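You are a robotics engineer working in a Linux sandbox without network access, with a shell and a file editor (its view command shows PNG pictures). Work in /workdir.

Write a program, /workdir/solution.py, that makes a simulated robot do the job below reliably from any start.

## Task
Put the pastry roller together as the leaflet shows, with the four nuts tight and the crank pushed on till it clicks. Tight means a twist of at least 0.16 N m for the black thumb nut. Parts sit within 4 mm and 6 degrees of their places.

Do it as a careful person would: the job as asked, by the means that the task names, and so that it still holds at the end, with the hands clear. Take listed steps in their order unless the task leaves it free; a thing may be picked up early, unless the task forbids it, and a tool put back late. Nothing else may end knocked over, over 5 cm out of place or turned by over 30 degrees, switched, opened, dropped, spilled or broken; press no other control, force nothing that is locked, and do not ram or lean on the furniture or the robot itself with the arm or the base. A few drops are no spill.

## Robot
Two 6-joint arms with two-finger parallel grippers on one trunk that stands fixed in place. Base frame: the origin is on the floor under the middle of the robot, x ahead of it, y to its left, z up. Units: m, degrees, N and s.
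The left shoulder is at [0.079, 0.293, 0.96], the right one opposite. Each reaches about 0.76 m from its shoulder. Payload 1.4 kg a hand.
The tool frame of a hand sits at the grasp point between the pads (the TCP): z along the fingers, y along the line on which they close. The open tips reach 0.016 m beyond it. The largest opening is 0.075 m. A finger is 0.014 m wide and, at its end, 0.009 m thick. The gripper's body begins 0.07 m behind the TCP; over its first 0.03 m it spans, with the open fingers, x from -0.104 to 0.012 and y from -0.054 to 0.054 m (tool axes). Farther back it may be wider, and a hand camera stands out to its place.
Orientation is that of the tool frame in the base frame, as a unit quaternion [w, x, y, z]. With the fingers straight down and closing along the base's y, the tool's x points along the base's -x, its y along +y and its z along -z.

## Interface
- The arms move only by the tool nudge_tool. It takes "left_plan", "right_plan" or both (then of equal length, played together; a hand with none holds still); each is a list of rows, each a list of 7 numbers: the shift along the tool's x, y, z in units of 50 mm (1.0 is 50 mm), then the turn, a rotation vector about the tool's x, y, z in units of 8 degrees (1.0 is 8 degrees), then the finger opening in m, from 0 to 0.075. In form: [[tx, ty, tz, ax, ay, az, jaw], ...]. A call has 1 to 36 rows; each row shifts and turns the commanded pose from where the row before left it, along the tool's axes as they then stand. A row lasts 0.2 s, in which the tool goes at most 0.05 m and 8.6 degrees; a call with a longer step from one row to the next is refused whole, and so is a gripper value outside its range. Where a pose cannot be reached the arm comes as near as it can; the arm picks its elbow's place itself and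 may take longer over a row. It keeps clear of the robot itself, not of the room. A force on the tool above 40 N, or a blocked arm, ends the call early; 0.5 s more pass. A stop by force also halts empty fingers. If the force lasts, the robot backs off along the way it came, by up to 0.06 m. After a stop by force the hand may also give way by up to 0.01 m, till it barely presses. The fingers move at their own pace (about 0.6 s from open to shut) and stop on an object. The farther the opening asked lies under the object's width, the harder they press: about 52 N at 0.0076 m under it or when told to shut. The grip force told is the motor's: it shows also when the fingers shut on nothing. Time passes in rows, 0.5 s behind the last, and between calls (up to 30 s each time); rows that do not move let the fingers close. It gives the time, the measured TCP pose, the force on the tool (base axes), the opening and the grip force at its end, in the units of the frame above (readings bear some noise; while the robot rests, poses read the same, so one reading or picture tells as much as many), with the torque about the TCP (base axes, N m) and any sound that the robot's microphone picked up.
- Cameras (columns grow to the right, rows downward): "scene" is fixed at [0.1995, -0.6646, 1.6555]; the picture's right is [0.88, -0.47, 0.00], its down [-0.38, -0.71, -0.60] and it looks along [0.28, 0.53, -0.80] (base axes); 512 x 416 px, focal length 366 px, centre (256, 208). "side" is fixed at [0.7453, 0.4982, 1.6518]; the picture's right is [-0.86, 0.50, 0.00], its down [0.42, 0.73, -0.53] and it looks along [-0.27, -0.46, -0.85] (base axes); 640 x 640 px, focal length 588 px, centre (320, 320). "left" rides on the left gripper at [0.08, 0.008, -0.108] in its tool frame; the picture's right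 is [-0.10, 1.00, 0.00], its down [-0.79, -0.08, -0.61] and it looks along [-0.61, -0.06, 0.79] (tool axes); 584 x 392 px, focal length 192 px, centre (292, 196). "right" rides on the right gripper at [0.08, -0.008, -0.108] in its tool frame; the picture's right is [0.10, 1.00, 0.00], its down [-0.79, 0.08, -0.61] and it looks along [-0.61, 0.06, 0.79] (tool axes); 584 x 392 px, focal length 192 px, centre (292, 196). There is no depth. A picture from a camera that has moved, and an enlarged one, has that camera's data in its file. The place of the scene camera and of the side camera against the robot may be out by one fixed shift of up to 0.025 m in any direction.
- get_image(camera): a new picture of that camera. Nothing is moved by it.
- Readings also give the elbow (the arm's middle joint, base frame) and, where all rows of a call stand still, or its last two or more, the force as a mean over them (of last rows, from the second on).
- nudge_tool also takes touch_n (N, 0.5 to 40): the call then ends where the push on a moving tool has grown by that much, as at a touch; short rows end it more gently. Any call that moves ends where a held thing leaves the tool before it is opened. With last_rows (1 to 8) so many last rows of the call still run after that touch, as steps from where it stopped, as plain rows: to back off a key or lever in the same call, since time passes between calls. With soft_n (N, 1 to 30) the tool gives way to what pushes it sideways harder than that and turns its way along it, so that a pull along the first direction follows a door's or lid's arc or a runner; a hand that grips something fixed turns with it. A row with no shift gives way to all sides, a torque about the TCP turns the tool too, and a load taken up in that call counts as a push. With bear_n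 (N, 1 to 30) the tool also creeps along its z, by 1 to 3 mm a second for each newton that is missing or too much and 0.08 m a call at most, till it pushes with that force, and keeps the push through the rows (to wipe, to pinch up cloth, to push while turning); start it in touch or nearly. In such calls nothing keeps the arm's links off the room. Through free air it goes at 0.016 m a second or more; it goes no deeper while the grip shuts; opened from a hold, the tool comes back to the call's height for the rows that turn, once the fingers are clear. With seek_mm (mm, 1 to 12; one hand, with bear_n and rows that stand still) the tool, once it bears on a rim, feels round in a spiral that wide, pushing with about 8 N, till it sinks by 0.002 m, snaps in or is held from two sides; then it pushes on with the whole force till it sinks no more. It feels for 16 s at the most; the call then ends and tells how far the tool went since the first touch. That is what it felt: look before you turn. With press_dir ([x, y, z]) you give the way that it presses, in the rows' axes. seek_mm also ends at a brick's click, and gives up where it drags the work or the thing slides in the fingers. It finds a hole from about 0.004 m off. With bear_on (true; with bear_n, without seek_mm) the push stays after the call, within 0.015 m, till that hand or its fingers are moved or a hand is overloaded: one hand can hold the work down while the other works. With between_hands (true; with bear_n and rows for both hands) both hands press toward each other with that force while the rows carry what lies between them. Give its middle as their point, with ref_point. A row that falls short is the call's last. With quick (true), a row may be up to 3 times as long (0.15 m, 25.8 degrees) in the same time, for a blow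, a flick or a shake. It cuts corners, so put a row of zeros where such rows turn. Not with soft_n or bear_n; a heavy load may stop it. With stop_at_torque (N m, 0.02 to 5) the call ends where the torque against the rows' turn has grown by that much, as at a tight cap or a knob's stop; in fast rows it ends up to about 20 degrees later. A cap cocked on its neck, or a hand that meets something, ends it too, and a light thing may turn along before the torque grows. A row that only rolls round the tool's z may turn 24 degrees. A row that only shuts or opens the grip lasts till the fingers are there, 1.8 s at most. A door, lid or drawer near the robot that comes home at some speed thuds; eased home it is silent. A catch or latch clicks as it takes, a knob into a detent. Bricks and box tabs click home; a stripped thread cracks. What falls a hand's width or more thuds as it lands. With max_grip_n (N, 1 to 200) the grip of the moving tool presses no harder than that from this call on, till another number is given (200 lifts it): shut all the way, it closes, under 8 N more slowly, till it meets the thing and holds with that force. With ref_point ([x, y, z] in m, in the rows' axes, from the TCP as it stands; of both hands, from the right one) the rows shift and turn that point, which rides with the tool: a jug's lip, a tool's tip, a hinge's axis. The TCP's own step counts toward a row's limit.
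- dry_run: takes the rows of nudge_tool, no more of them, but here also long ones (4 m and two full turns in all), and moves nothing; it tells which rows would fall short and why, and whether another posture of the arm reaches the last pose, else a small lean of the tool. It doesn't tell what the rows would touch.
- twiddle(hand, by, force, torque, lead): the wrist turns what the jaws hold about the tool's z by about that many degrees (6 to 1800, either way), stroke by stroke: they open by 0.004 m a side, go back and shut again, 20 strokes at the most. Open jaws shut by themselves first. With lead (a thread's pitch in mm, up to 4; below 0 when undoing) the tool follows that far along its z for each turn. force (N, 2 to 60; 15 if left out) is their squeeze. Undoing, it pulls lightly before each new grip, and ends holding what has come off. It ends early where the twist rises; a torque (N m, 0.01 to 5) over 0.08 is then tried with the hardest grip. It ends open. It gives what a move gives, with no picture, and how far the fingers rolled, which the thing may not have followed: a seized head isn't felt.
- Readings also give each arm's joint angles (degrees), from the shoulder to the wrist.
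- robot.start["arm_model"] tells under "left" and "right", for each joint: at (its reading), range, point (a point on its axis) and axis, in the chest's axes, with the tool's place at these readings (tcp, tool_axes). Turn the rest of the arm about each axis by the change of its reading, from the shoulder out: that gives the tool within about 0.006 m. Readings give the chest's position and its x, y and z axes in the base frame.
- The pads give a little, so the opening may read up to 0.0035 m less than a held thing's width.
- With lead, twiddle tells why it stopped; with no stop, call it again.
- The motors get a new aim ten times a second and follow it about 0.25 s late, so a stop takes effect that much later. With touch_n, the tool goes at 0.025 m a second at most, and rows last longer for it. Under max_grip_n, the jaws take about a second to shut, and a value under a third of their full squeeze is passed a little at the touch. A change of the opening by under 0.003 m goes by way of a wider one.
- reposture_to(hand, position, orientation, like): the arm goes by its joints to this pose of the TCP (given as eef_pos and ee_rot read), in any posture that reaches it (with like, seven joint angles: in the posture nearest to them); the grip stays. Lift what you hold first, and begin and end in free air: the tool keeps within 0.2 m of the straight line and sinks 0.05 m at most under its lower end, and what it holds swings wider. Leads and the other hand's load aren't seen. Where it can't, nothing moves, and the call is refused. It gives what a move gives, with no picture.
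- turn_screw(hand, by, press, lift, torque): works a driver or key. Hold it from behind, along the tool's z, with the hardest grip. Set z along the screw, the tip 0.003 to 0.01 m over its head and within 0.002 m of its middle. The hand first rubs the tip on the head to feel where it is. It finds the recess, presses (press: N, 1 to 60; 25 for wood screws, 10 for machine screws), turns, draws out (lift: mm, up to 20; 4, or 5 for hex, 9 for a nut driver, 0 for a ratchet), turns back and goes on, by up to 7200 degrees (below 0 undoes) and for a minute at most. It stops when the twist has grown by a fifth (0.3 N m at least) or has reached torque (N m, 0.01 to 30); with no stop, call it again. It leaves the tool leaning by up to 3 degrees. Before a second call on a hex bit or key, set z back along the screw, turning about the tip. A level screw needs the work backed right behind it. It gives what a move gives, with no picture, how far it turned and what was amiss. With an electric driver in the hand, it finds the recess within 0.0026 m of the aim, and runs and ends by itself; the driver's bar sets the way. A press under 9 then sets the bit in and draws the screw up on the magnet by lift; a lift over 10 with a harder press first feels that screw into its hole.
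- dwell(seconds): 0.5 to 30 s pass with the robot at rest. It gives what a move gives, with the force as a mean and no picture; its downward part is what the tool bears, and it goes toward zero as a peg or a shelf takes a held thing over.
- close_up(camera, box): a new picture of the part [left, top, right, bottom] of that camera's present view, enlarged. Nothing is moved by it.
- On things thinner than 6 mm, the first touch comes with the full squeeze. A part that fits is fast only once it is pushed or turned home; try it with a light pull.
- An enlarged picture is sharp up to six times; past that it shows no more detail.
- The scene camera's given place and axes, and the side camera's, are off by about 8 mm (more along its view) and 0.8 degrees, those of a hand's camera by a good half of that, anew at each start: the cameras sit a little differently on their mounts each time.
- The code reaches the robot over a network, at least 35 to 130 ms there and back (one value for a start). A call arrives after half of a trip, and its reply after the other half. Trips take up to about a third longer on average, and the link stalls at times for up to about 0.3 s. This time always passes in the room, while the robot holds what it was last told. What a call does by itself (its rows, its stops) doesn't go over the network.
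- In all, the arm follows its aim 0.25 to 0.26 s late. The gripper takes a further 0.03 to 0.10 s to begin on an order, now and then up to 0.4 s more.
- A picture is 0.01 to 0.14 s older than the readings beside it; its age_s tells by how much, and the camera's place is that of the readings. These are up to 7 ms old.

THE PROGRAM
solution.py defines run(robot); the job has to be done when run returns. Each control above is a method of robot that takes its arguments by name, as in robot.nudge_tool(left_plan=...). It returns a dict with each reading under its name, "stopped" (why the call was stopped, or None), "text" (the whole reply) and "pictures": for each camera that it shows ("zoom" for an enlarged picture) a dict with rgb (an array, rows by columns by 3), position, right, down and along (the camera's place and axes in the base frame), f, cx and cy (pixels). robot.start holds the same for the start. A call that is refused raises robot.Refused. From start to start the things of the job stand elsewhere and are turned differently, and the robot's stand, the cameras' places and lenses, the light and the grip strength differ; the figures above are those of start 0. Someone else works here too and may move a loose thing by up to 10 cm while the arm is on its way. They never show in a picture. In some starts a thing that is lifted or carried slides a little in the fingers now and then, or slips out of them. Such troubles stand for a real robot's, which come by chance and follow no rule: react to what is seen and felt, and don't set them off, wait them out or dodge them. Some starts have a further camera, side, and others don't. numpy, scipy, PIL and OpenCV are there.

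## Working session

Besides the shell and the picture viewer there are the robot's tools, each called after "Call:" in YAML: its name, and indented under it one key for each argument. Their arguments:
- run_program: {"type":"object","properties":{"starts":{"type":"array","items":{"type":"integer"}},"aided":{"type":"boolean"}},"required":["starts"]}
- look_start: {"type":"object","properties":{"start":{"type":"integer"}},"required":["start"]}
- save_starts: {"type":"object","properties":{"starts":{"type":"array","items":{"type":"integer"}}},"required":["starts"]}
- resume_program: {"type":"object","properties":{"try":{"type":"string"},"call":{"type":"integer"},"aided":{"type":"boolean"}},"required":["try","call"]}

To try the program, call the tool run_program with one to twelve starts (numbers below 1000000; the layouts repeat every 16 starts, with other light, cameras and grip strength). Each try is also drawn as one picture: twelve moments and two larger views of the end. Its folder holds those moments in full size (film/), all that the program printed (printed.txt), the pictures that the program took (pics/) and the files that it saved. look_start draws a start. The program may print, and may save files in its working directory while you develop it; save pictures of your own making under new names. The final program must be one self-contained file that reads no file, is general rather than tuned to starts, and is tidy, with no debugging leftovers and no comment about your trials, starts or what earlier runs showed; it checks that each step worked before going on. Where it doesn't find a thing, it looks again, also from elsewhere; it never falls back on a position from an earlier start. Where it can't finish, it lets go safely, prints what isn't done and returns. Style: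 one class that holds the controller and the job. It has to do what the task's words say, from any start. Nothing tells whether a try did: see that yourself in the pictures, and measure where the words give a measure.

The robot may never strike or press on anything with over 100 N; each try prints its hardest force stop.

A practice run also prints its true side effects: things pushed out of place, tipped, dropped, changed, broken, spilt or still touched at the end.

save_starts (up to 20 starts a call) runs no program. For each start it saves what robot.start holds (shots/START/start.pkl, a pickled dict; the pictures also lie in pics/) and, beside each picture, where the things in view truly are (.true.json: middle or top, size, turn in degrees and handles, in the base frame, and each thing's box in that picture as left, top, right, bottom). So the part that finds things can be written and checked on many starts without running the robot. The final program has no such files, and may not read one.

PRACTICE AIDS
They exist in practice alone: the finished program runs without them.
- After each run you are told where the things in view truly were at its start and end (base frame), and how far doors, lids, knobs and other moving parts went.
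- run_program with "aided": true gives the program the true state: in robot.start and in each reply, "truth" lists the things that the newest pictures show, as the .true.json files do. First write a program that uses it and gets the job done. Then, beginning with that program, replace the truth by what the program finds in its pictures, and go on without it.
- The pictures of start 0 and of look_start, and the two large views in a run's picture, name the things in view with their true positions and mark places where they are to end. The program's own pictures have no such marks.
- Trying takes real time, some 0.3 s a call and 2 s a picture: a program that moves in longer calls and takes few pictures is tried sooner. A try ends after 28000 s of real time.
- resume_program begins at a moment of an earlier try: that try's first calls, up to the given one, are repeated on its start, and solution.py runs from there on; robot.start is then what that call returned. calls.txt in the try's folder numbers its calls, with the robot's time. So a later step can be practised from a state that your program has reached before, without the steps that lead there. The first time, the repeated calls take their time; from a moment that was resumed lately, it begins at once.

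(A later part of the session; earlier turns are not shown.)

```bash
cd /workdir && cat src/a_geo.py src/e_plan.py
```

```text
"""Puts the pastry roller together.

Every part is a small edge model that is fitted to the hand cameras' pictures.  The machine's
base doubles as the target on which the arms calibrate themselves.  Poses are 4 x 4 matrices in
metres, angles are in degrees, and the drawings of the parts are in millimetres.
"""
from collections import Counter
from contextlib import suppress
from itertools import chain
from types import SimpleNamespace as Record

import cv2
import numpy as np
from scipy.spatial import ConvexHull
from scipy.spatial.transform import Rotation

MM = 1e-3
X, Y, Z = range(3)
EX, EY, EZ = AXES = np.eye(3)
SIDE = {"left": 1, "right": -1}
norm = np.linalg.norm


# ------------------------------------------------------------------------------------ geometry

def unit(v):
    return v / (norm(v, axis=-1, keepdims=True) + 1e-12)


def shift(x=0.0, y=0.0, z=0.0):
    offset = np.stack(np.broadcast_arrays(x, y, z), -1)
    pose = np.tile(np.eye(4), offset.shape[:-1] + (1, 1))
    pose[..., :3, 3] = offset
    return pose


def turn(axis, degrees):
    angle = np.radians(degrees)
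    pose = np.tile(np.eye(4), np.shape(angle) + (1, 1))
    i, j = (axis + 1) % 3, (axis + 2) % 3
    pose[..., i, i] = pose[..., j, j] = np.cos(angle)
    pose[..., j, i], pose[..., i, j] = np.sin(angle), -np.sin(angle)
    return pose


def inv(pose):
    return np.linalg.inv(pose)


def origin(pose):
    return pose[..., :3, 3]


def act(pose, points):
    return points @ np.swapaxes(pose[..., :3, :3], -1, -2) + pose[..., None, :3, 3]


def twist(x):
    """The pose that belongs to a shift and a rotation vector in degrees."""
    x = np.asarray(x, float)
    pose = shift(x[..., 0], x[..., 1], x[..., 2])
    spin = Rotation.from_rotvec(x[..., 3:].reshape(-1, 3), degrees=True)
    pose[..., :3, :3] = spin.as_matrix().reshape(x.shape[:-1] + (3, 3))
    return pose


def untwist(pose):
    spin = Rotation.from_matrix(pose[..., :3, :3].reshape(-1, 3, 3)).as_rotvec(degrees=True)
    return np.concatenate([origin(pose), spin.reshape(pose.shape[:-2] + (3,))], -1)


def apart(a, b):
    """The distance and the angle between two poses."""
    x = untwist(inv(a) @ b)
    return norm(x[..., :3], axis=-1), norm(x[..., 3:], axis=-1)


def miss(a, b, way=np.zeros(3)):
    """One measure (m) for the gap between two poses; it counts little along the given way."""
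    gap, way = origin(a - b), unit(way)
    return np.hypot(norm(gap - 0.7 * way * (gap @ way)), 0.03 * np.radians(apart(a, b)[1]))


def between(a, b, fractions):
    return a @ twist(np.outer(fractions, untwist(inv(a) @ b)))


def spiral(width, count, turns=3):
    """Shifts in the x-y plane that circle out to the width and back."""
    phase = np.linspace(0, np.pi, count)
    radius = width * np.sin(phase)
    return shift(radius * np.cos(2 * turns * phase), radius * np.sin(2 * turns * phase))


def scatter(radius, spacing):
    """Points that cover a disc evenly, from its middle outward; the middle comes twice."""
    k = np.r_[0, np.arange((2 * radius / spacing) ** 2)]
    return spacing / 2 * np.sqrt(k)[:, None] * turn(Z, 137.5 * k)[:, :2, 0]


def heading(pose):
    return np.degrees(np.arctan2(pose[..., 1, 0], pose[..., 0, 0]))


def around(pose, radius):
    """The square area (x0, x1, y0, y1) around a pose."""
    return (origin(pose)[:2, None] + [-radius, radius]).ravel()


def grid(*axes):
    return [a.ravel() for a in np.meshgrid(*axes, indexing="ij")]


def spread(shifts, turns, pose=np.eye(4), pivot=np.zeros(3)):
    """The covariance of a pose in its own axes, from deviations (mm, degrees) in outer axes."""
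    back = np.kron(np.eye(2), pose[:3, :3].T)
    back[:3, 3:] = np.radians(np.cross(pivot, pose[:3, :3]).T)
    return back @ np.diag(np.r_[np.ones(3) * shifts * MM, np.ones(3) * turns] ** 2) @ back.T


def ramp(value, none, full):
    return np.clip((value - none) / (full - none), 0, 1)


# ---------------------------------------------------------------------------------- kinematics

SHOULDER = {hand: np.array([0.06, 0.3 * side, 0.96]) for hand, side in SIDE.items()}
HIP, UPPER_ARM, FOREARM, WRIST, ELBOW_BEND = 0.02, 0.264, 0.2522, 0.074, 13.76
FLANGE_TO_TCP = shift(0.044, 0, 0.1663)
JOINT_LOW = np.array([-115, -80, 30, -87, -87, -117])
JOINT_HIGH = np.array([115, 116, 170, 87, 87, 117])
OVERRUN = np.array([2, 2, 5, 0.5, 0.5, 0.5])    # how far an aim may lie beyond these limits


def link_pitches(q):
    return np.cumsum(q[..., 1:4], -1) - [0, ELBOW_BEND, 0]


def friction(q):
    """How far each joint trails its aim; at the shoulder that grows with the arm's reach."""
    moment = np.abs(np.sin(np.radians(link_pitches(q))) @ [0.54, 0.315, 0.072])
    return np.array([0.2, 0.16 + moment, 0.48, 0.31, 0.33, 0.3])


def forward(hand, q):
    """The tool's pose, the elbow and the wrist for the joint angles q."""
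    swing = shift(*SHOULDER[hand]) @ turn(Z, q[..., 0]) @ shift(HIP)
    links = swing[..., None, :, :] @ turn(Y, link_pitches(q))
    lengths = np.array([[UPPER_ARM], [FOREARM], [WRIST]])
    joints = origin(swing)[..., None, :] + np.cumsum(links[..., :3, 2] * lengths, -2)
    flange = links[..., 2, :, :] @ turn(X, q[..., 4]) @ turn(Z, q[..., 5])
    flange[..., :3, 3] = joints[..., 2, :]
    return flange @ FLANGE_TO_TCP, joints[..., 0, :], joints[..., 1, :]


def to_polar(q):
    """Joint angles as swing, the wrist's radius and height, pitch and the last two joints."""
    pitch = link_pitches(q)
    radius = np.sin(np.radians(pitch[..., :2])) @ [UPPER_ARM, FOREARM]
    height = np.cos(np.radians(pitch[..., :2])) @ [UPPER_ARM, FOREARM]
    return np.stack([q[..., 0], radius, height, pitch[..., 2], q[..., 4], q[..., 5]], -1)


def from_polar(p):
    swing, radius, height, pitch, lean, roll = np.moveaxis(p, -1, 0)
    fold = (radius ** 2 + height ** 2 - UPPER_ARM ** 2 - FOREARM ** 2) / (2 * UPPER_ARM * FOREARM)
    fold = np.arccos(np.clip(fold, -1, 1))
    shoulder = np.degrees(np.arctan2(radius, height)
                          - np.arctan2(FOREARM * np.sin(fold), UPPER_ARM + FOREARM * np.cos(fold)))
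    elbow = np.degrees(fold) + ELBOW_BEND
    return np.stack([swing, shoulder, elbow, pitch - shoulder - elbow, lean, roll], -1)


def backward(hand, pose):
    """The joint angles for a pose of the tool; beyond the joints' limits if it is out of reach."""
    flange = pose @ inv(FLANGE_TO_TCP)
    x, y, z = np.moveaxis(origin(flange) - SHOULDER[hand], -1, 0)
    swing = np.degrees(np.arctan2(y, x))
    m = turn(Z, -swing) @ flange
    pitch = np.arctan2(m[..., 0, 2], m[..., 2, 2]) % (2 * np.pi)
    lean = np.arcsin(np.clip(-m[..., 1, 2], -1, 1))
    roll = np.arctan2(m[..., 1, 0], m[..., 1, 1])
    return from_polar(np.stack([swing, np.hypot(x, y) - HIP - WRIST * np.sin(pitch),
                                z - WRIST * np.cos(pitch), *np.degrees([pitch, lean, roll])], -1))


def slack(q):
    """How far the tightest joint is from its limit."""
    return np.minimum(q - JOINT_LOW, JOINT_HIGH - q).min(-1)


def leeway(q):
    """The slack of the joints; an arm that is almost stretched out has little."""
    return np.minimum(slack(q), (q[..., 2] - 28) / 2)


def hanging(yaw, pitch=0.0, roll=0.0):
    """A tool that points down, then leans away from its camera's side by the pitch."""
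    return turn(Z, yaw) @ turn(Y, 180 - np.asarray(pitch)) @ turn(X, roll)


# An arm's errors: joint offsets, sag of three links, place of its foot, place of its tool.
ARM_ERRORS = np.r_[0.7, 1.0, 1.5, 2.5, 1.7, 2.2, 0.4, 0.4, 0.4,
                   7 * MM, 4 * MM, 4 * MM, 0.6, 0.8, 0.5, 3 * MM, 3 * MM, 3 * MM, 0.4, 0.4, 0.4]


def joint_errors(q, errors):
    sag = errors[..., 6:9] * np.sin(np.radians(link_pitches(q)))
    return errors[..., :6] + sag @ np.eye(6)[1:4]


def foot_error(hand, errors):
    return shift(*SHOULDER[hand]) @ twist(errors[..., 9:15]) @ shift(*-SHOULDER[hand])


def true_pose(hand, q, errors):
    tool = forward(hand, q + joint_errors(q, errors))[0]
    return foot_error(hand, errors) @ tool @ twist(errors[..., 15:])


def true_joints(hand, pose, errors):
    q = backward(hand, inv(foot_error(hand, errors)) @ pose @ inv(twist(errors[15:])))
    return q - joint_errors(q - errors[:6], errors)



    # -------------------------------------------------------------------------------- planning

    @staticmethod
    def dread(arm, q):
        """How near some joint angles are to those in which the present step went wrong."""
        return sum((np.exp(-(norm(q - mishap, axis=-1) / 20) ** 2) for mishap in arm.mishaps), 0 * q[..., 0])

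    def rate(self, arm, tools, gaps, floors, costs, relief, moves=LIFT, drop=0.0, least=2, closing=None):
        """Chooses from each row of tool poses the cheapest, counting reach and clearance in.

        The moves have to be within reach as well, with the least leeway.  Gives the costs (infinite
        where none will do), the columns, and how much higher the tool has to stop (up to the drop).
        """
        size = tools.shape[:2]
        gaps, floors, costs = (np.broadcast_to(a, size).copy() for a in (gaps, floors, costs))
        tips = (tools[..., 2, :] @ [0, 0, 16 * MM, 1] - np.abs(tools[..., 2, 0]) * 7 * MM
                - np.abs(tools[..., 2, 1]) * (gaps / 2 + 5 * MM)) - floors - 2.4 * MM
        live = np.nonzero(np.isfinite(costs) & (tools[..., 2, 2] < -0.5) & (tips > -drop))
        room = np.zeros(size)
        for part in zip(*(np.array_split(index, 1 + len(index) // 20000) for index in live)):
            q = self.joints(arm, moves[:, None] @ tools[part])
            room[part] = leeway(q).min(0)
            costs[part] += 5 * self.dread(arm, q).max(0)
        costs += np.where(room > least, ramp(room, 14, -10) * 8, np.inf) + 3 * ramp(tips, 4.6 * MM, 0)
        costs += 5 * np.arccos(np.clip(-tools[..., 2, 2], -1, 1)) ** 2
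        best = Record(costs=np.full(size[0], np.inf), columns=np.zeros(size[0], int),
                      lifts=np.zeros(size[0]))
        order, width = np.argsort(costs), 50 if size[0] == 1 else 1
        level = moves[:2][moves[:2, 2, 3] < MM]
        for first in range(0, min(size[1], 2000 if size[0] == 1 else 64), width):
            rows, ranks = np.nonzero(np.take_along_axis(costs, order[:, first:first + width], 1)
                                     < best.costs[:, None] - (first > 4 * width) * 3)
            columns = order[rows, first + ranks]
            q = self.joints(arm, level[:, None] @ tools[rows, columns])
            lifts = np.maximum(self.shortfall(arm, relief, q, gaps[rows, columns]).max(0),
                               -tips[rows, columns, None]).clip(0)
            if closing is not None:
                fingers = hand_skin(closing.widths[columns])[:, len(PALM_SKIN):]
                lifts = np.maximum(lifts, self.sunk(closing.relief, act(
                    tools[rows, columns], fingers))[:, [0, 0, 1, 1]])
            totals = (costs[rows, columns][:, None] + [7, 2, 0.6, 0]
                      + np.where(lifts > drop, np.inf, lifts / 0.006))
            for row, column, total, lift in zip(rows, columns, totals, lifts):
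                if total.min() < best.costs[row]:
                    best.costs[row], best.columns[row] = total.min(), column
                    best.lifts[row] = lift[total.argmin()]
        return best

    def rate_places(self, arm, kind, places, hold, relief, least=2):
        """For each of the holds: the best of the places to put a part."""
        return self.rate(arm, places.poses @ hold.poses[:, None], hold.widths[:, None] + places.room,
                         act(places.poses, SHAPES[kind].corners)[..., 2].min(1),
                         places.costs + hold.costs[:, None], relief, places.moves, places.drop, least)

    def plan_pick(self, arm, thing, places, relief, near=None):
        """The cheapest grasp by which the arm can take a thing and put it to one of the places;
        preferably near a given pose."""
        poses = thing.pose @ spins(thing.kind)
        hold = holds(thing.kind, poses)
        onward = self.rate_places(arm, thing.kind, places, hold, relief).costs
        # A far part may have to be taken askew; the closing fingers then turn it.
        askew = len(poses) == 1
        spin, index, yaw, roll, room = grid(
            np.arange(len(poses)), np.flatnonzero(np.isfinite(onward)),
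            (0, 15, -15, 30, -30, 45, -45) if askew else [0],
            [0] if "roller" in thing.kind else (0, 8, -8, 16, -16, 24, -24), (12 * MM, 20 * MM))
        if not len(index):
            return Record(cost=np.inf)
        pads = poses[spin] @ hold.poses[index] @ shift(z=PAD)
        centres = shift(*origin(pads).T)
        tilts = twist(np.c_[np.zeros((len(roll), 3)), unit(np.cross(EZ, pads[:, :3, 1])) * roll[:, None]])
        tools = centres @ turn(Z, yaw) @ tilts @ inv(centres) @ pads @ shift(z=-PAD)
        gaps = np.minimum(0.075, hold.widths[index] / np.cos(np.radians(yaw)) + room
                          + 0.02 * np.tan(np.radians(np.abs(yaw) + np.abs(roll) / 2)))
        costs = onward[index] + np.abs(yaw) / 5 + np.abs(roll) / 2 - room / 0.008
        eyes = origin(tools @ arm.mount) + HOVER
        costs += 8 * hidden(TRUNK.planes[:1], centre_of(thing), eyes)
        if near is not None:
            distance, angle = apart(near, tools)
            costs += np.minimum(3, distance / 0.01 + angle / 10)
        caution = 2.5 * MM * min(thing.misses, 2)
        closing = Record(relief=self.relief(-1, thing) + caution, widths=hold.widths[index])
        best = self.rate(arm, tools[None], gaps, act(thing.pose, thing.body.corners)[:, 2].min(),
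                         costs, relief + caution, closing=closing)
        k = best.columns[0]
        return Record(cost=best.costs[0], arm=arm, thing=thing, places=places, tool=tools[k],
                      gap=gaps[k], width=hold.widths[index[k]], skew=abs(yaw[k]) + abs(roll[k]),
                      grip=inv(spins(thing.kind)[spin[k]] @ hold.poses[index[k]]))

    def plan_place(self, arm, places):
        """The pose in which to let go of the load, at the cheapest of the places, or None."""
        hold = Record(poses=inv(arm.grip)[None], widths=np.array([arm.width]), costs=np.zeros(1))
        best = self.rate_places(arm, arm.load.kind, places, hold, self.relief(floor=-1), 0.3)
        if np.isfinite(best.costs[0]):
            return shift(z=best.lifts[0]) @ places.poses[best.columns[0]]

    def places_of(self, seat):
        moves = shift(*np.outer(seat.way_in, [0, 1]))
        if seat.kind == "nut":
            moves = np.r_[moves, seat.pose @ turn(Z, [40, -40]) @ inv(seat.pose)]
        return Record(poses=self.base.pose @ seat.poses, costs=seat.costs,
                      moves=self.base.pose @ moves @ inv(self.base.pose), drop=seat.drop,
                      room=0 if seat.kind == "crank" else SEAT_ROOM)

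    def stands(self, thing, places, relief, turns):
        """Free places on the table where a thing lies so many turns from upright, with the cost
        of going on from there to its places."""
        kind = thing.kind
        rest = next(way for way, count in [resting(thing), *rests(kind)] if count == turns)
        x, y, yaw = grid(np.arange(0.22, 0.6, 0.015), np.arange(-0.6, 0.6, 0.015),
                         np.arange(0, 360, 15) if kind != "nut" or turns else [0])
        poses = shift(x, y, self.ground(x, y)) @ turn(Z, yaw) @ rest
        i, j = map_cells(act(poses, thing.body.skin[::max(1, len(thing.body.skin) // 50)]))
        costs = np.where((self.level[i, j] & (relief[i, j, 2] < self.table())).all(1), 0, np.inf)
        costs += 2 * (relief[i, j, 3] > self.table()).any(1)
        for end in (thing.pose, places.poses[0]):
            costs += 2 * (norm(origin(poses - end)[:, :2], axis=1) / 0.3) ** 2
        chosen = np.argsort(costs - self.dice.gumbel(0, 2.5, len(costs)))[:200]
        poses, costs = poses[chosen], costs[chosen] + 6 * thing.regrasps
        places = self.stands(thing, places, relief, turns - 1) if turns else places
        hold, onward = holds(kind, rest @ spins(kind)), []
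        tools = poses[:, None, None] @ spins(kind)[::2, None] @ hold.poses
        tools = tools.reshape(len(poses), -1, 4, 4)
        for arm in self.arms:
            ahead = self.rate_places(arm, kind, places, hold, relief).costs
            onward.append(self.rate(arm, tools, np.resize(hold.widths, tools.shape[1]) + 0.02,
                                    self.table(), np.resize(ahead, tools.shape[1]), relief).costs)
        costs = costs + np.min(onward, 0)
        best = np.argsort(costs)[:len(costs) // (2 if len(spins(kind)) > 1 else 1)]
        return Record(poses=(poses[best, None] @ twins(kind)).reshape(-1, 4, 4), moves=LIFT,
                      costs=np.repeat(costs[best], len(twins(kind))), drop=8 * MM,
                      room=STAND_ROOM)

    def detours(self, thing, places, relief):
        """Yields stands where a thing lies a turn nearer to upright, then ones where it lies as
        it does now."""
        turns = resting(thing)[1]
        for count in range(max(0, turns - 1), turns + 1):
            yield self.stands(thing, places, relief, count)

    def ground(self, x, y):
        """The height of the table, or of a tray's floor."""
        points, heights = np.c_[x, y, 0 * x], self.table() + 0 * x
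        for tray in self.loose("tray"):
            within = (np.abs(act(inv(tray.pose), points)) < TRAY * MM)[:, :2].all(1)
            heights = heights + TRAY_FLOOR * MM * within
        return heights

    def plan_fetch(self, things, places):
        """The best grasp of any of the things, for their places or else for a stand on the way."""
        relief = self.relief(floor=-1)
        plans = [self.plan_pick(arm, thing, places, relief) for thing in things for arm in self.arms]
        for thing in things if min(plan.cost for plan in plans) > DETOUR else ():
            for stands in self.detours(thing, places, relief):
                plans += [self.plan_pick(arm, thing, stands, relief) for arm in self.arms]
                if min(plan.cost for plan in plans[-2:]) < np.inf:
                    break
        return min(plans, key=lambda plan: plan.cost)

    def plan_drag(self, thing):
        """The level shift that best takes a thing to open ground within easy reach."""
        angles, lengths = grid(np.arange(0, 360, 15), (0.03, 0.06, 0.09))
        pulls, points = turn(Z, angles)[:, :3, 0] * lengths[:, None], act(thing.pose, thing.body.skin)
        swept = points + np.linspace(0, 1, 16)[:, None, None, None] * pulls[:, None]
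        heights, ends = self.relief(-1, thing)[map_cells(swept)], swept[-1].mean(1)
        blocked = (heights[..., 0] > swept[..., Z] + 4 * MM).mean(-1)
        reach = norm(ends[:, None, :2] - np.array([*SHOULDER.values()])[:, :2], axis=2).min(1)
        slender = np.ptp(points[:, Z]) / np.ptp(points @ unit(pulls).T, axis=0)
        costs = (200 * (blocked.max(0) - blocked[0]) + 8 * (heights[-1, ..., 3] > self.table()).mean(-1)
                 + ((reach - 0.4) / 0.08) ** 2 + 10 * ramp(slender, 1, 1.6)
                 + 50 * ((ends[:, X] < 0.23) | (np.abs(ends[:, Y]) > 0.6)))
        return pulls[np.argmin(costs - self.dice.gumbel(0, 0.3, len(costs)))]
```

```bash
cd /workdir && cat src/f_act.py
```

```text
    # ---------------------------------------------------------------------- picking and placing

    def footing(self, thing):
        """How far a thing's lowest point is believed to be above the ground."""
        foot = act(thing.pose, thing.body.corners)[:, 2].min() - 2 * MM * ("roller" in thing.kind)
        return foot - self.ground(*thing.pose[:2, 3:])[0]

    def sight(self, thing, picture):
        """Measures a loose thing anew; tells whether the picture shows it there."""
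        pose, middle, blocks = thing.pose, thing.body.skin.mean(0), self.blocks(thing)
        if thing.astray:
            found = locate(thing.body, pose, picture, spread(5, 5, pose, middle), blocks)
        else:
            pose = shift(z=-self.footing(thing)) @ pose
            found = locate(thing.body, pose, picture, spread(
                np.array([5, 5, 2]), np.array([1.5, 1.5, 3]), pose, middle), blocks)
        if found.merit > FOUND and found.share > 0.25:
            thing.pose = found.pose
        if found.share > 0.6:
            thing.missing = thing.pose is not found.pose
        return thing.pose is found.pose

    def sight_around(self, thing, picture):
        """Measures the loose things next to a thing in the same picture."""
        for other in self.loose(*KIT, "long roller", "tray"):
            nearest = norm(act(other.pose, other.body.skin) - origin(thing.pose), axis=1).min()
            if other is thing or nearest > 0.08:
                continue
            if other.kind != "tray":
                self.sight(other, picture)
                continue
            other.pose[2, 3] = self.table() + np.clip(self.footing(thing), -3 * MM, 3 * MM)
            doubt = spread(np.array([4, 4, 0.01]), np.array([0.01, 0.01, 0.7]), other.pose)
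            found = locate(other.body, other.pose, picture, doubt, self.blocks(other))
            if found.merit > PLAIN:
                other.pose = found.pose

    def holding(self, arm):
        return arm.load is not None and arm.gap > max(arm.width - 4 * MM, 0.6 * MM)

    def inspect(self, arm, slide=1.0):
        """Measures how the load sits in the hand, unless the machine hides it."""
        load = arm.load
        load.pose = self.pose(arm) @ arm.grip
        picture = self.photo_of(arm, act(load.pose, load.body.corners), 0.012)
        for slide in (slide, 2.5) if self.holding(arm) else ():
            doubt = spread(np.array([4 * slide, 0.8, 4 * slide]), np.array([1.5, 6 * slide, 1.5]),
                           arm.grip, act(inv(arm.grip), [PAD * EZ])[0])
            found = locate(load.body, load.pose, picture, doubt, self.blocks(load))
            if found.share < 0.45 and slide < 1:
                return
            if found.merit > (FOUND if slide > 2 else SURE):
                arm.grip, load.pose = inv(picture.tool) @ found.pose, found.pose
                return
        raise Setback(f"the {load.kind} does not sit in the hand as it should")

    def go(self, arm, tool):
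        self.attempt = arm, self.reach(arm, tool[None])[0]
        if not self.travel(*self.attempt):
            raise Setback("the arm did not get to where it had to go")

    @staticmethod
    def is_far(thing):
        return min(norm((origin(thing.pose) - shoulder)[:2]) for shoulder in SHOULDER.values()) > 0.6

    def hover_by(self, arm, thing, tool):
        """Hovers over a grasp and measures the thing and its neighbours, from farther off if the
        view is blocked."""
        for offset in (HOVER, (0.03, 0, 0.1)):
            self.go(arm, shift(*offset) @ tool)
            picture = self.photo_of(arm, act(thing.pose, thing.body.corners), 0.05)
            if self.sight(thing, picture):
                self.sight_around(thing, picture)
                if offset is not HOVER:
                    self.go(arm, shift(*HOVER) @ tool)
                return
            if thing.missing:
                break
        raise Setback(f"the {thing.kind} is not where it was", thing)

    def approach(self, things, places):
        """Hovers over one of the things; gives a grasp that suits what the camera sees there."""
        plan = self.plan_fetch(things, places)
        for _ in range(4):
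            if np.isinf(plan.cost) or plan.cost > STRAIN and self.is_far(things[0]):
                self.drag(things[0])
                plan = self.plan_fetch(things, places)
            if np.isinf(plan.cost):
                break
            arm, thing, hover = plan.arm, plan.thing, plan.tool
            self.set_jaws(arm, plan.gap)
            self.hover_by(arm, thing, hover)
            plan = self.plan_pick(arm, thing, plan.places, self.relief(floor=-1), hover)
            if np.isinf(plan.cost):
                plan = self.plan_fetch([thing], places)
            elif np.all(np.array(apart(hover, plan.tool)) < (0.02, 17)):
                return plan
        raise Setback(f"no grasp for the {things[0].kind} is within reach")

    def pick(self, plan):
        arm, goal = plan.arm, plan.tool
        if abs(plan.gap - arm.jaw) > 3 * MM:
            self.set_jaws(arm, plan.gap)
        self.settle(arm, shift(*HOVER * 0.7) @ goal, 2.5 * MM, EZ, tries=3)
        self.glide(arm, goal, 0.012)
        if miss(self.pose(arm), goal) < 9 * MM:
            self.settle(arm, goal, 1.6 * MM, tries=1)
            self.settle(arm, goal, 3.5 * MM, tries=2)
        if miss(self.pose(arm), goal) > 5 * MM:
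            self.glide(arm, shift(*HOVER) @ goal)
            plan.thing.misses += 1
            raise Setback(f"the fingers did not get to the {plan.thing.kind}")
        self.set_jaws(arm, 0)
        arm.load, arm.grip, arm.width = plan.thing, plan.grip, plan.width
        if not self.holding(arm) or arm.gap > plan.width + 1.2 * MM:
            arm.load = None
            self.set_jaws(arm, plan.gap)
            self.glide(arm, shift(*HOVER) @ goal)
            plan.thing.misses += 1
            raise Setback(f"the fingers did not close on the {plan.thing.kind}", plan.thing)
        self.glide(arm, shift(*HOVER) @ goal)
        self.inspect(arm)
        plan.thing.misses = 0

    def release(self, arm, way_out, room=SEAT_ROOM):
        """Lets go; a heavy load's weight is handed over first, so that the arm does not spring."""
        if "roller" in arm.load.kind:
            self.ease(arm)
        self.set_jaws(arm, min(0.075, arm.gap + room))
        arm.load.pose, arm.load = self.pose(arm) @ arm.grip, None
        self.glide(arm, shift(*way_out) @ self.pose(arm))

    def set_down(self, arm, places, planned=()):
        """Puts the load on a free spot, from where it is best taken to the places."""
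        thing = arm.load
        thing.pose = self.pose(arm) @ arm.grip
        for stands in chain(planned, self.detours(thing, places, self.relief(floor=-1))):
            pose = self.plan_place(arm, stands)
            if pose is not None:
                break
        else:
            raise Setback(f"there is no room to put the {thing.kind} down")
        self.go(arm, shift(*HOVER) @ pose @ inv(arm.grip))
        self.glide(arm, pose @ inv(arm.grip), 0.012)
        self.release(arm, HOVER, stands.room)
        thing.pose, thing.astray, thing.regrasps = pose, False, thing.regrasps + 1
        if not self.sight(thing, self.photo_of(arm, act(pose, thing.body.corners), 0.03)):
            thing.missing = True

    def fetch(self, seat):
        """Takes a part for the seat, by way of a stand if need be; gives the arm that holds it."""
        things = self.loose(seat.kind)
        for _ in range(5):
            things = [thing for thing in things if not thing.missing] or things
            if things[0].missing:
                self.refind(things[0])
            plan = self.approach(things, self.places_of(seat))
            self.pick(plan)
            arm, things = plan.arm, [plan.thing]
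            if self.plan_place(arm, self.places_of(seat)) is not None:
                return arm
            self.set_down(arm, self.places_of(seat), [plan.places] * (plan.places.moves is LIFT))
        raise Setback(f"the {seat.kind} cannot be brought to its place")

    # -------------------------------------------------------------------------------- building

    def view_machine(self, arm):
        """Measures the load and the base; gives a picture, and the base's pose as the hand has to
        take it in this posture."""
        if arm.load is not None:
            self.inspect(arm, 0.5)
        for _ in range(2):
            picture = self.photo_of(arm, act(self.base.pose, self.base.body.corners), 0.005)
            found = self.sight_base([picture])
            if not found.good and found.share > 0.2:
                found = self.sight_base([picture], (8, 5, 3, 1.5, 0.7, 0.4), least=0.38)
            if found.good or found.share <= 0.2:
                return self.register(picture), found.pose
            self.read(self.robot.dwell(seconds=2))
        raise Setback("the base is not where it was", self.base)

    def align(self, arm, local, within, way):
        """Brings the load to a pose in the base's frame; gives the base's pose for this posture."""
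        for _ in range(4):
            _, base = self.view_machine(arm)
            goal, way_now = base @ local @ inv(arm.grip), base[:3, :3] @ way
            if miss(self.pose(arm), goal, way_now) < 1.3 * within:
                break
            self.settle(arm, goal, within, way_now)
        return base

    def hover_over(self, arm, seat):
        """Takes the load to the start of its way in; gives its pose there and the one in which to
        let go, both in the base's frame."""
        place = self.plan_place(arm, self.places_of(seat))
        if place is None:
            raise Setback(f"the {seat.kind} cannot be put in as it is held")
        local = inv(self.base.pose) @ place
        above = shift(*(seat.way_in - origin(local - seat.pose)).clip(0)) @ local
        self.go(arm, self.base.pose @ shift(z=0.008) @ above @ inv(arm.grip))
        return above, local

    def fingertips(self, thing, point, moves=LIFT):
        """The arm and the pose with which shut fingers best touch a thing at a point."""
        yaw, pitch, roll = grid(np.arange(-180, 180, 15), np.arange(-45, 46, 7.5), np.arange(-48, 49, 8))
        tools = shift(*point) @ hanging(yaw, pitch, roll) @ shift(z=-17 * MM)
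        relief, plans = self.relief(-1, thing), []
        for arm in self.arms:
            effort = np.abs(self.joints(arm, tools) - arm.q).max(1) / 20 + np.abs(roll) / 10
            plans.append((self.rate(arm, tools[None], 0, self.table(), effort, relief, moves), arm))
        best, arm = min(plans, key=lambda plan: plan[0].costs[0])
        if np.isinf(best.costs[0]):
            raise Setback(f"the {thing.kind} is out of reach")
        self.set_jaws(arm, 0)
        return arm, tools[best.columns[0]]

    def press(self, thing, local):
        """Pushes down on a part with shut fingers, as far as a point in the base's frame."""
        arm, tool = self.fingertips(thing, act(self.base.pose, [local])[0])
        above, below = shift(z=np.array([0.04, -0.012])) @ inv(self.base.pose) @ tool
        self.go(arm, self.base.pose @ above)
        _, base = self.view_machine(arm)
        self.settle(arm, base @ above, 1.5 * MM, EZ)
        self.glide(arm, base @ below, 0.01, rest=1)
        self.glide(arm, base @ above, start=base @ below)
        self.set_jaws(arm, 0.05)

    def drag(self, thing):
        """Draws a part that cannot be grasped to a better place, with shut fingers on top of it."""
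        points = act(thing.pose, thing.body.skin)
        top = points[points[:, 2] > points[:, 2].max() - 1.5 * MM]
        before = top[norm(top - top.mean(0), axis=1).argmin()]
        spot, pull = act(inv(thing.pose), [before]), shift(*self.plan_drag(thing))
        arm, tool = self.fingertips(thing, before, np.r_[[pull], LIFT])
        self.hover_by(arm, thing, tool)
        tool = shift(*act(thing.pose, spot)[0] - before) @ tool
        depth = 4 * MM + 0.03 * norm(origin(tool)[:2] - SHOULDER[arm.name][:2]) ** 2
        self.glide(arm, shift(z=0.015) @ tool)
        self.settle(arm, shift(z=0.01) @ tool, 2 * MM, tries=2)
        tools = shift(z=np.array([0.01, -depth, -depth, 0.04])) @ [tool, tool, pull @ tool, pull @ tool]
        self.follow(arm, self.legs(arm, tools), 0.008)
        self.set_jaws(arm, 0.05)
        thing.pose = pull @ thing.pose
        self.refind(thing)

    def onlooker(self, point):
        """An arm whose camera has a point of the machine in view."""
        arm = min(self.arms, key=lambda arm: norm(origin(self.pose(arm)) - point))
        if norm(origin(self.pose(arm)) - point) > 0.18:
            arm = self.nearer_arm(point)
            self.look_at(arm, point, 0.28)
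        return arm

    def seating(self, thing, seat):
        """Finds a part on the base, at its seat or stuck above it; gives its offset from there."""
        place = origin(self.base.pose @ seat.pose)
        doubt = spread(1.5, np.array([6 if seat.kind == "crank" else 1.5, 1.5, 1.5]))
        arm, postures = self.onlooker(place), []
        for _ in range(3):
            if postures:
                self.look_at(arm, place, 0.26, postures)
            picture, base = self.view_machine(arm)
            fits = [locate(thing.body, pose, picture, doubt, self.blocks(thing))
                    for pose in base @ seat.landings]
            best = max(fits, key=lambda found: found.merit + 0.12 * (found is fits[0]))
            if best.merit > FOUND:
                thing.pose = self.base.pose @ inv(base) @ best.pose
                return untwist(inv(base @ seat.pose) @ best.pose)
            postures.append(arm.q)
        raise Setback(f"the {thing.kind} is not on the base", thing)

    def enter(self, arm, seat):
        """Takes the load a little way into its seat; if it meets the rim, it feels for the way in
        at spots ever farther around.

        Gives the tool's pose there, and the one in which to let go.
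        """
        above, local = self.hover_over(arm, seat)
        way, axes = unit(seat.way_in), turn(Y, 90 * (seat.kind == "crank"))
        if "roller" in seat.kind:
            above = shift(z=0.026) @ local
        start, end = origin(np.array([above, local]) - seat.pose) @ way
        depths = np.maximum([start, seat.rim - 7 * MM, seat.rim - 12 * MM], end) - start
        spots, bias = scatter(4.5 * MM, seat.play), np.zeros(2)
        for group in np.split(spots, range(4, len(spots), 6)):
            base = self.align(arm, above, (1.7 if seat.kind in FRAMES else 1) * MM, way)
            frame, last = base @ axes, [self.pose(arm)]
            for spot in group:
                poses = frame @ shift(*spot - bias, depths) @ inv(axes) @ above
                tools = poses @ inv(arm.grip)
                ran = self.follow(arm, self.legs(arm, [*last, *tools[:2]]), 0.006)
                error = origin(self.pose(arm) @ arm.grip - poses[1]) @ frame[:3, :3]
                last = [tools[1], tools[0]]
                if ran and error[Z] < 4.5 * MM:
                    ran, last[0] = self.glide(arm, tools[2], 0.006, tools[1]), tools[2]
                    if origin(self.pose(arm) @ arm.grip - poses[2]) @ frame[:3, Z] < 5.5 * MM:
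                        return tools[2], base @ local @ inv(arm.grip)
                if not (ran and self.holding(arm)):
                    break
                bias += 0.6 * (error[:2].clip(-4 * MM, 4 * MM) - bias)
            self.glide(arm, base @ above @ inv(arm.grip), start=last[0] if ran else None)
        raise Setback(f"the {seat.kind} does not go in")

    def insert(self, arm, seat):
        """Lowers the load to its seat and lets go."""
        entered, seated = self.enter(arm, seat)
        self.glide(arm, seated, 0.012, start=entered)
        top = self.base.pose @ shift(*seat.way_in) @ seat.pose
        self.release(arm, max(0.03, origin(top - seated @ arm.grip)[Z]) * EZ)

    def confirm(self, thing, seat):
        """Makes sure that a part sits at its place; a block that sticks is pressed home."""
        for _ in range(4):
            offset = self.seating(thing, seat)
            if seat.kind not in BLOCKS or offset[Z] < 3.5 * MM:
                break
            self.press(thing, origin(seat.pose) + thing.body.corners[:, Z].max() * EZ)
        if norm(offset[:3] * [1, 1, 0.7]) > 3.8 * MM or norm(offset[3:]) > 5:
            raise Setback(f"the {thing.kind} does not sit at its place", thing)
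```

```bash
cd /workdir && cat src/g_nut.py src/h_crank.py src/i_job.py
```

```text
    # ------------------------------------------------------------------------------------ nuts

    def stroke(self, arm, nut, pose, grips):
        """The longest clockwise turn of a nut about a pose in the base's frame that the arm can
        make with one of the grips; gives the nut's poses along it, and the grip."""
        poses = pose @ turn(Z, np.arange(360, -360, -STROKE_STEP))
        tools = self.base.pose @ poses @ inv(grips)[:, None]
        q = self.joints(arm, tools)
        free = np.minimum(leeway(q), leeway(self.joints(arm, shift(z=0.01) @ tools))) > 2
        free[free] = self.clearance(arm, self.relief(without=nut), q[free], NUT_GAP) > 0
        lengths = np.zeros(free.shape, int)
        for k in range(len(poses)):
            lengths[:, k] = np.minimum(STROKE // STROKE_STEP, lengths[:, k - 1] + 1) * free[:, k]
        starts = np.take_along_axis(self.dread(arm, q), np.arange(len(poses)) - (lengths - 1).clip(0), 1)
        worth = lengths * grips[:, 2, 2, None] ** 4 / (1 + starts)
        row, end = np.unravel_index(worth.argmax(), worth.shape)
        return poses[end + 1 - lengths[row, end]:end + 1], grips[row]

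    def start_nut(self, arm, seat):
        """Turns the nut on its stud with a slight wobble, till a light pull shows that the thread
        has caught."""
        nut, up = arm.load, shift(*seat.way_in)
        for wobble in np.array([2, 3, 3, 4, 4]) * MM:
            poses, _ = self.stroke(arm, nut, shift(z=0.008) @ seat.pose, arm.grip[None])
            if len(poses) * STROKE_STEP < 45:
                break
            poses = shift(z=-0.008) @ poses
            self.go(arm, self.base.pose @ shift(z=0.008) @ up @ poses[0] @ inv(arm.grip))
            base = self.align(arm, up @ poses[0], 1 * MM, EZ)
            tools = base @ shift(z=2 * MM) @ spiral(wobble, len(poses)) @ poses @ inv(arm.grip)
            self.glide(arm, tools[0], 0.005)
            self.follow(arm, self.joints(arm, tools), len(poses) * 0.24 * MM)
            pulled = base @ shift(z=0.023) @ poses[-1] @ inv(arm.grip)
            self.glide(arm, pulled, 0.005, start=tools[-1], rest=1)
            if self.holding(arm) and origin(pulled - self.pose(arm))[Z] > 8.5 * MM:
                self.glide(arm, shift(z=-0.014) @ pulled, 0.005, start=pulled)
                return self.release(arm, 0.03 * EZ)
        raise Setback("the nut does not catch the thread")

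    def turn_nut(self, arm, tools, slowly):
        """Plays a stroke, in small steps once the nut resists; gives how far it got, and whether
        the twist became firm."""
        path = self.joints(arm, tools)
        if not slowly and self.follow(arm, path, stop_at_torque=0.25):
            return len(path), False
        first = 0 if slowly else norm(path - arm.q, axis=1).argmin()
        for k in range(first, min(first + 15, len(path) - 1)):
            self.follow(arm, path[k:k + 2], rest=2)
            if self.reply[arm.name + "_torque"][Z] > TIGHT:
                return k + 2, True
        return min(first + 16, len(path)), False

    def tighten(self, nut, seat):
        """Runs a nut down its stud, stroke by stroke, till it takes a firm twist in two grips in a
        row; the second is higher, so that a finger that jams cannot feign it."""
        height = np.clip(self.seating(nut, seat)[Z], 0, 0.009)
        pitches = np.array([0, 10, -10, 20, -20, 30, -30])
        grips = inv(shift(z=15 * MM) @ hanging(0, pitches) @ shift(z=-PAD))
        plans = [(*self.stroke(arm, nut, nut.seat, grips), arm) for arm in self.arms]
        poses, grip, arm = max(plans, key=lambda plan: len(plan[0]) / (1 + len(plan[2].mishaps))
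                               - 50 * norm(origin(self.pose(plan[2]) - nut.pose)))
        if len(poses) * STROKE_STEP < 30:
            raise Setback("the nut cannot be turned from here")
        tools = poses @ inv(grip)
        self.set_jaws(arm, NUT_GAP)
        self.go(arm, self.base.pose @ shift(z=0.04) @ tools[0])
        _, base = self.view_machine(arm)
        self.settle(arm, base @ shift(z=0.028) @ tools[0], 3 * MM, EZ, tries=2)
        self.glide(arm, base @ shift(z=height) @ tools[0], 0.012)
        firm = turned = 0
        while firm < 2 and turned < 11 * 360:
            stroke = base @ shift(z=max(0, height - turned * THREAD / 360) + 2 * MM * firm) @ tools
            self.settle(arm, stroke[0], 2.5 * MM, tries=2)
            self.set_jaws(arm, 0)
            count, tight = self.turn_nut(arm, stroke, firm > 0) if arm.gap > 0.024 else (0, False)
            self.set_jaws(arm, NUT_GAP)
            if not count:
                break
            firm, turned = (firm + 1) * tight, turned + count * STROKE_STEP
            if firm < 2:
                self.follow(arm, np.r_[[arm.q], self.joints(arm, stroke[count - 1::-1])], rest=1)
        self.glide(arm, shift(z=0.04) @ self.pose(arm))
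        down = self.seating(nut, seat)[Z] < 4 * MM
        if turned >= 11 * 360 and not down:
            nut.misses += 1
            raise Setback("the nut does not run down its stud", nut)
        if firm < 2 or not down:
            raise Setback("the nut is not tight")

    # ----------------------------------------------------------------------------------- crank

    def push_crank(self, arm, start, steps):
        """Pushes along the shaft, ever harder, till a click is heard; gives the last aim."""
        step = shift(*self.base.pose[:3, X] * -6 * MM)
        for _ in range(steps):
            if self.clicked or not self.glide(arm, step @ start, 0.004, start, rest=1):
                break
            start = step @ start
        return start

    def start_crank(self, arm, seat):
        """Slides the crank on the shaft and pushes it home; if it clicks, the roller is drawn back
        to the middle of its play."""
        self.clicked = False
        entered, _ = self.enter(arm, seat)
        pushed = self.push_crank(arm, entered, 5)
        if self.clicked:
            self.glide(arm, entered, 0.006, pushed, rest=1)
        else:
            self.ease(arm)
        self.release(arm, HOVER, 7 * MM if self.clicked else 5 * MM)

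    def click_crank(self, crank, seat):
        """Makes sure that the crank is on; if it has not clicked, the finger tips push its hub."""
        spot = origin(self.base.pose @ seat.pose @ shift(0.04))
        for _ in range(3):
            self.look_at(self.nearer_arm(spot), spot, 0.26)
            offset = self.seating(crank, seat)
            if self.clicked:
                return
            behind = origin(self.base.pose @ seat.pose @ shift(offset[X] + 0.036, 0, -0.006))
            moves = shift(*np.array([np.zeros(3), -0.02 * self.base.pose[:3, X], HOVER]).T)
            arm, tool = self.fingertips(crank, behind, moves)
            self.go(arm, shift(*HOVER) @ tool)
            self.settle(arm, tool, 2 * MM)
            self.glide(arm, tool, start=self.push_crank(arm, tool, 9))
            self.glide(arm, shift(*HOVER) @ tool)
        raise Setback("the crank does not click")

    # --------------------------------------------------------------------------------- the job

    def back_off(self, arm):
        """Lifts the hand straight up till it is clear of everything."""
        for _ in range(5):
            if self.clearance(arm, self.relief(), arm.q, arm.gap, self.load_skin(arm)) > 1:
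                break
            self.glide(arm, shift(z=0.03) @ self.pose(arm))

    def recover(self, setback, seat):
        """Gets back to empty hands and a true picture of the workplace."""
        if self.attempt:
            self.attempt[0].mishaps.append(self.attempt[1])
        if setback.thing is not None:
            setback.thing.missing, setback.thing.seat, setback.thing.home = True, None, False
        for arm in self.arms:
            if arm.load is not None and not self.holding(arm):
                arm.load.pose, arm.load.missing = self.pose(arm) @ arm.grip, True
                arm.load = None
            self.back_off(arm)
        if self.base.missing:
            self.find_base(self.nearer_arm(origin(self.base.pose)))
        for arm in self.arms:
            if arm.load is not None:
                self.set_down(arm, self.places_of(seat))
        place = self.base.pose @ seat.pose
        for thing in self.loose(seat.kind):
            if thing.missing:
                self.refind(thing, self.base.pose @ seat.landings)
                offset = np.abs(origin(inv(place) @ thing.pose))
                threaded = seat.kind in (*BLOCKS, "nut", "crank") and offset[seat.way_in == 0].max() < 5 * MM
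                if (threaded or offset.max() < 3 * MM) and not thing.misses:
                    thing.seat = seat.pose

    def make_way(self, seat):
        """Moves those parts for a seat aside that the machine would shut in as it grows."""
        places, coming = self.places_of(seat), LEAFLET[:FIRST_STEP[seat.kind]]
        for thing in self.loose(seat.kind):
            if thing.regrasps > 1 or norm(origin(thing.pose - self.base.pose)) > 0.22:
                continue
            reliefs = self.relief(-1), self.relief(-1, coming=coming)
            now, later = (min(self.plan_pick(arm, thing, places, relief).cost for arm in self.arms)
                          for relief in reliefs)
            if later > max(DETOUR, now + 6):
                thing.regrasps += 1
                stands = self.stands(thing, places, reliefs[1], resting(thing)[1])
                plan = self.approach([thing], stands)
                self.pick(plan)
                self.set_down(plan.arm, places, [stands])

    def install(self, seat):
        """Puts a part on the machine, unless it is there already, and makes it fast."""
        begin, finish = {"nut": (self.start_nut, self.tighten),
                         "crank": (self.start_crank, self.click_crank)}.get(
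                             seat.kind, (self.insert, self.confirm))
        thing = next((t for t in self.things if t.seat is seat.pose), None)
        if thing is None:
            arm = self.fetch(seat)
            thing = arm.load
            begin(arm, seat)
            thing.seat = seat.pose
        finish(thing, seat)
        thing.home, thing.pose = True, self.base.pose @ thing.seat

    def persist(self, task, seat):
        """Does a task for a seat, and begins anew after each setback."""
        setback = self.attempt = None
        for arm in self.arms:
            arm.mishaps = []
        for _ in range(8):
            try:
                if setback:
                    self.recover(setback, seat)
                return task(seat)
            except Setback as error:
                setback = error
        raise setback

    def put_away(self, arm):
        """Puts the load on a free spot, or else lowers it till it touches and lets go."""
        try:
            self.set_down(arm, self.places_of(LEAFLET[FIRST_STEP[arm.load.kind]]))
        except Setback:
            self.glide(arm, shift(z=-0.25) @ self.pose(arm), touch_n=8)
            self.release(arm, HOVER)

    def retire(self):
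        """Empties the hands and takes them away from the machine."""
        for arm in self.arms:
            with suppress(Setback):
                self.back_off(arm)
                if self.holding(arm):
                    self.put_away(arm)
        for arm in self.arms:
            with suppress(Setback):
                self.drive(arm, self.rest_joints(arm), self.relief())

    def work(self):
        """Does the whole job, or says what is left of it."""
        steps = list(LEAFLET)
        try:
            self.calibrate()
            self.survey()
            for number in FIRST_STEP.values():
                self.persist(self.make_way, LEAFLET[number])
            while steps:
                self.persist(self.install, steps[0])
                del steps[0]
        except (Setback, self.robot.Refused, np.linalg.LinAlgError) as error:
            left = Counter(step.kind for step in steps)
            print(f"Stopped because {error}. Not done:",
                  ", ".join(f"{count} x {kind}" for kind, count in left.items()))
        self.retire()
```

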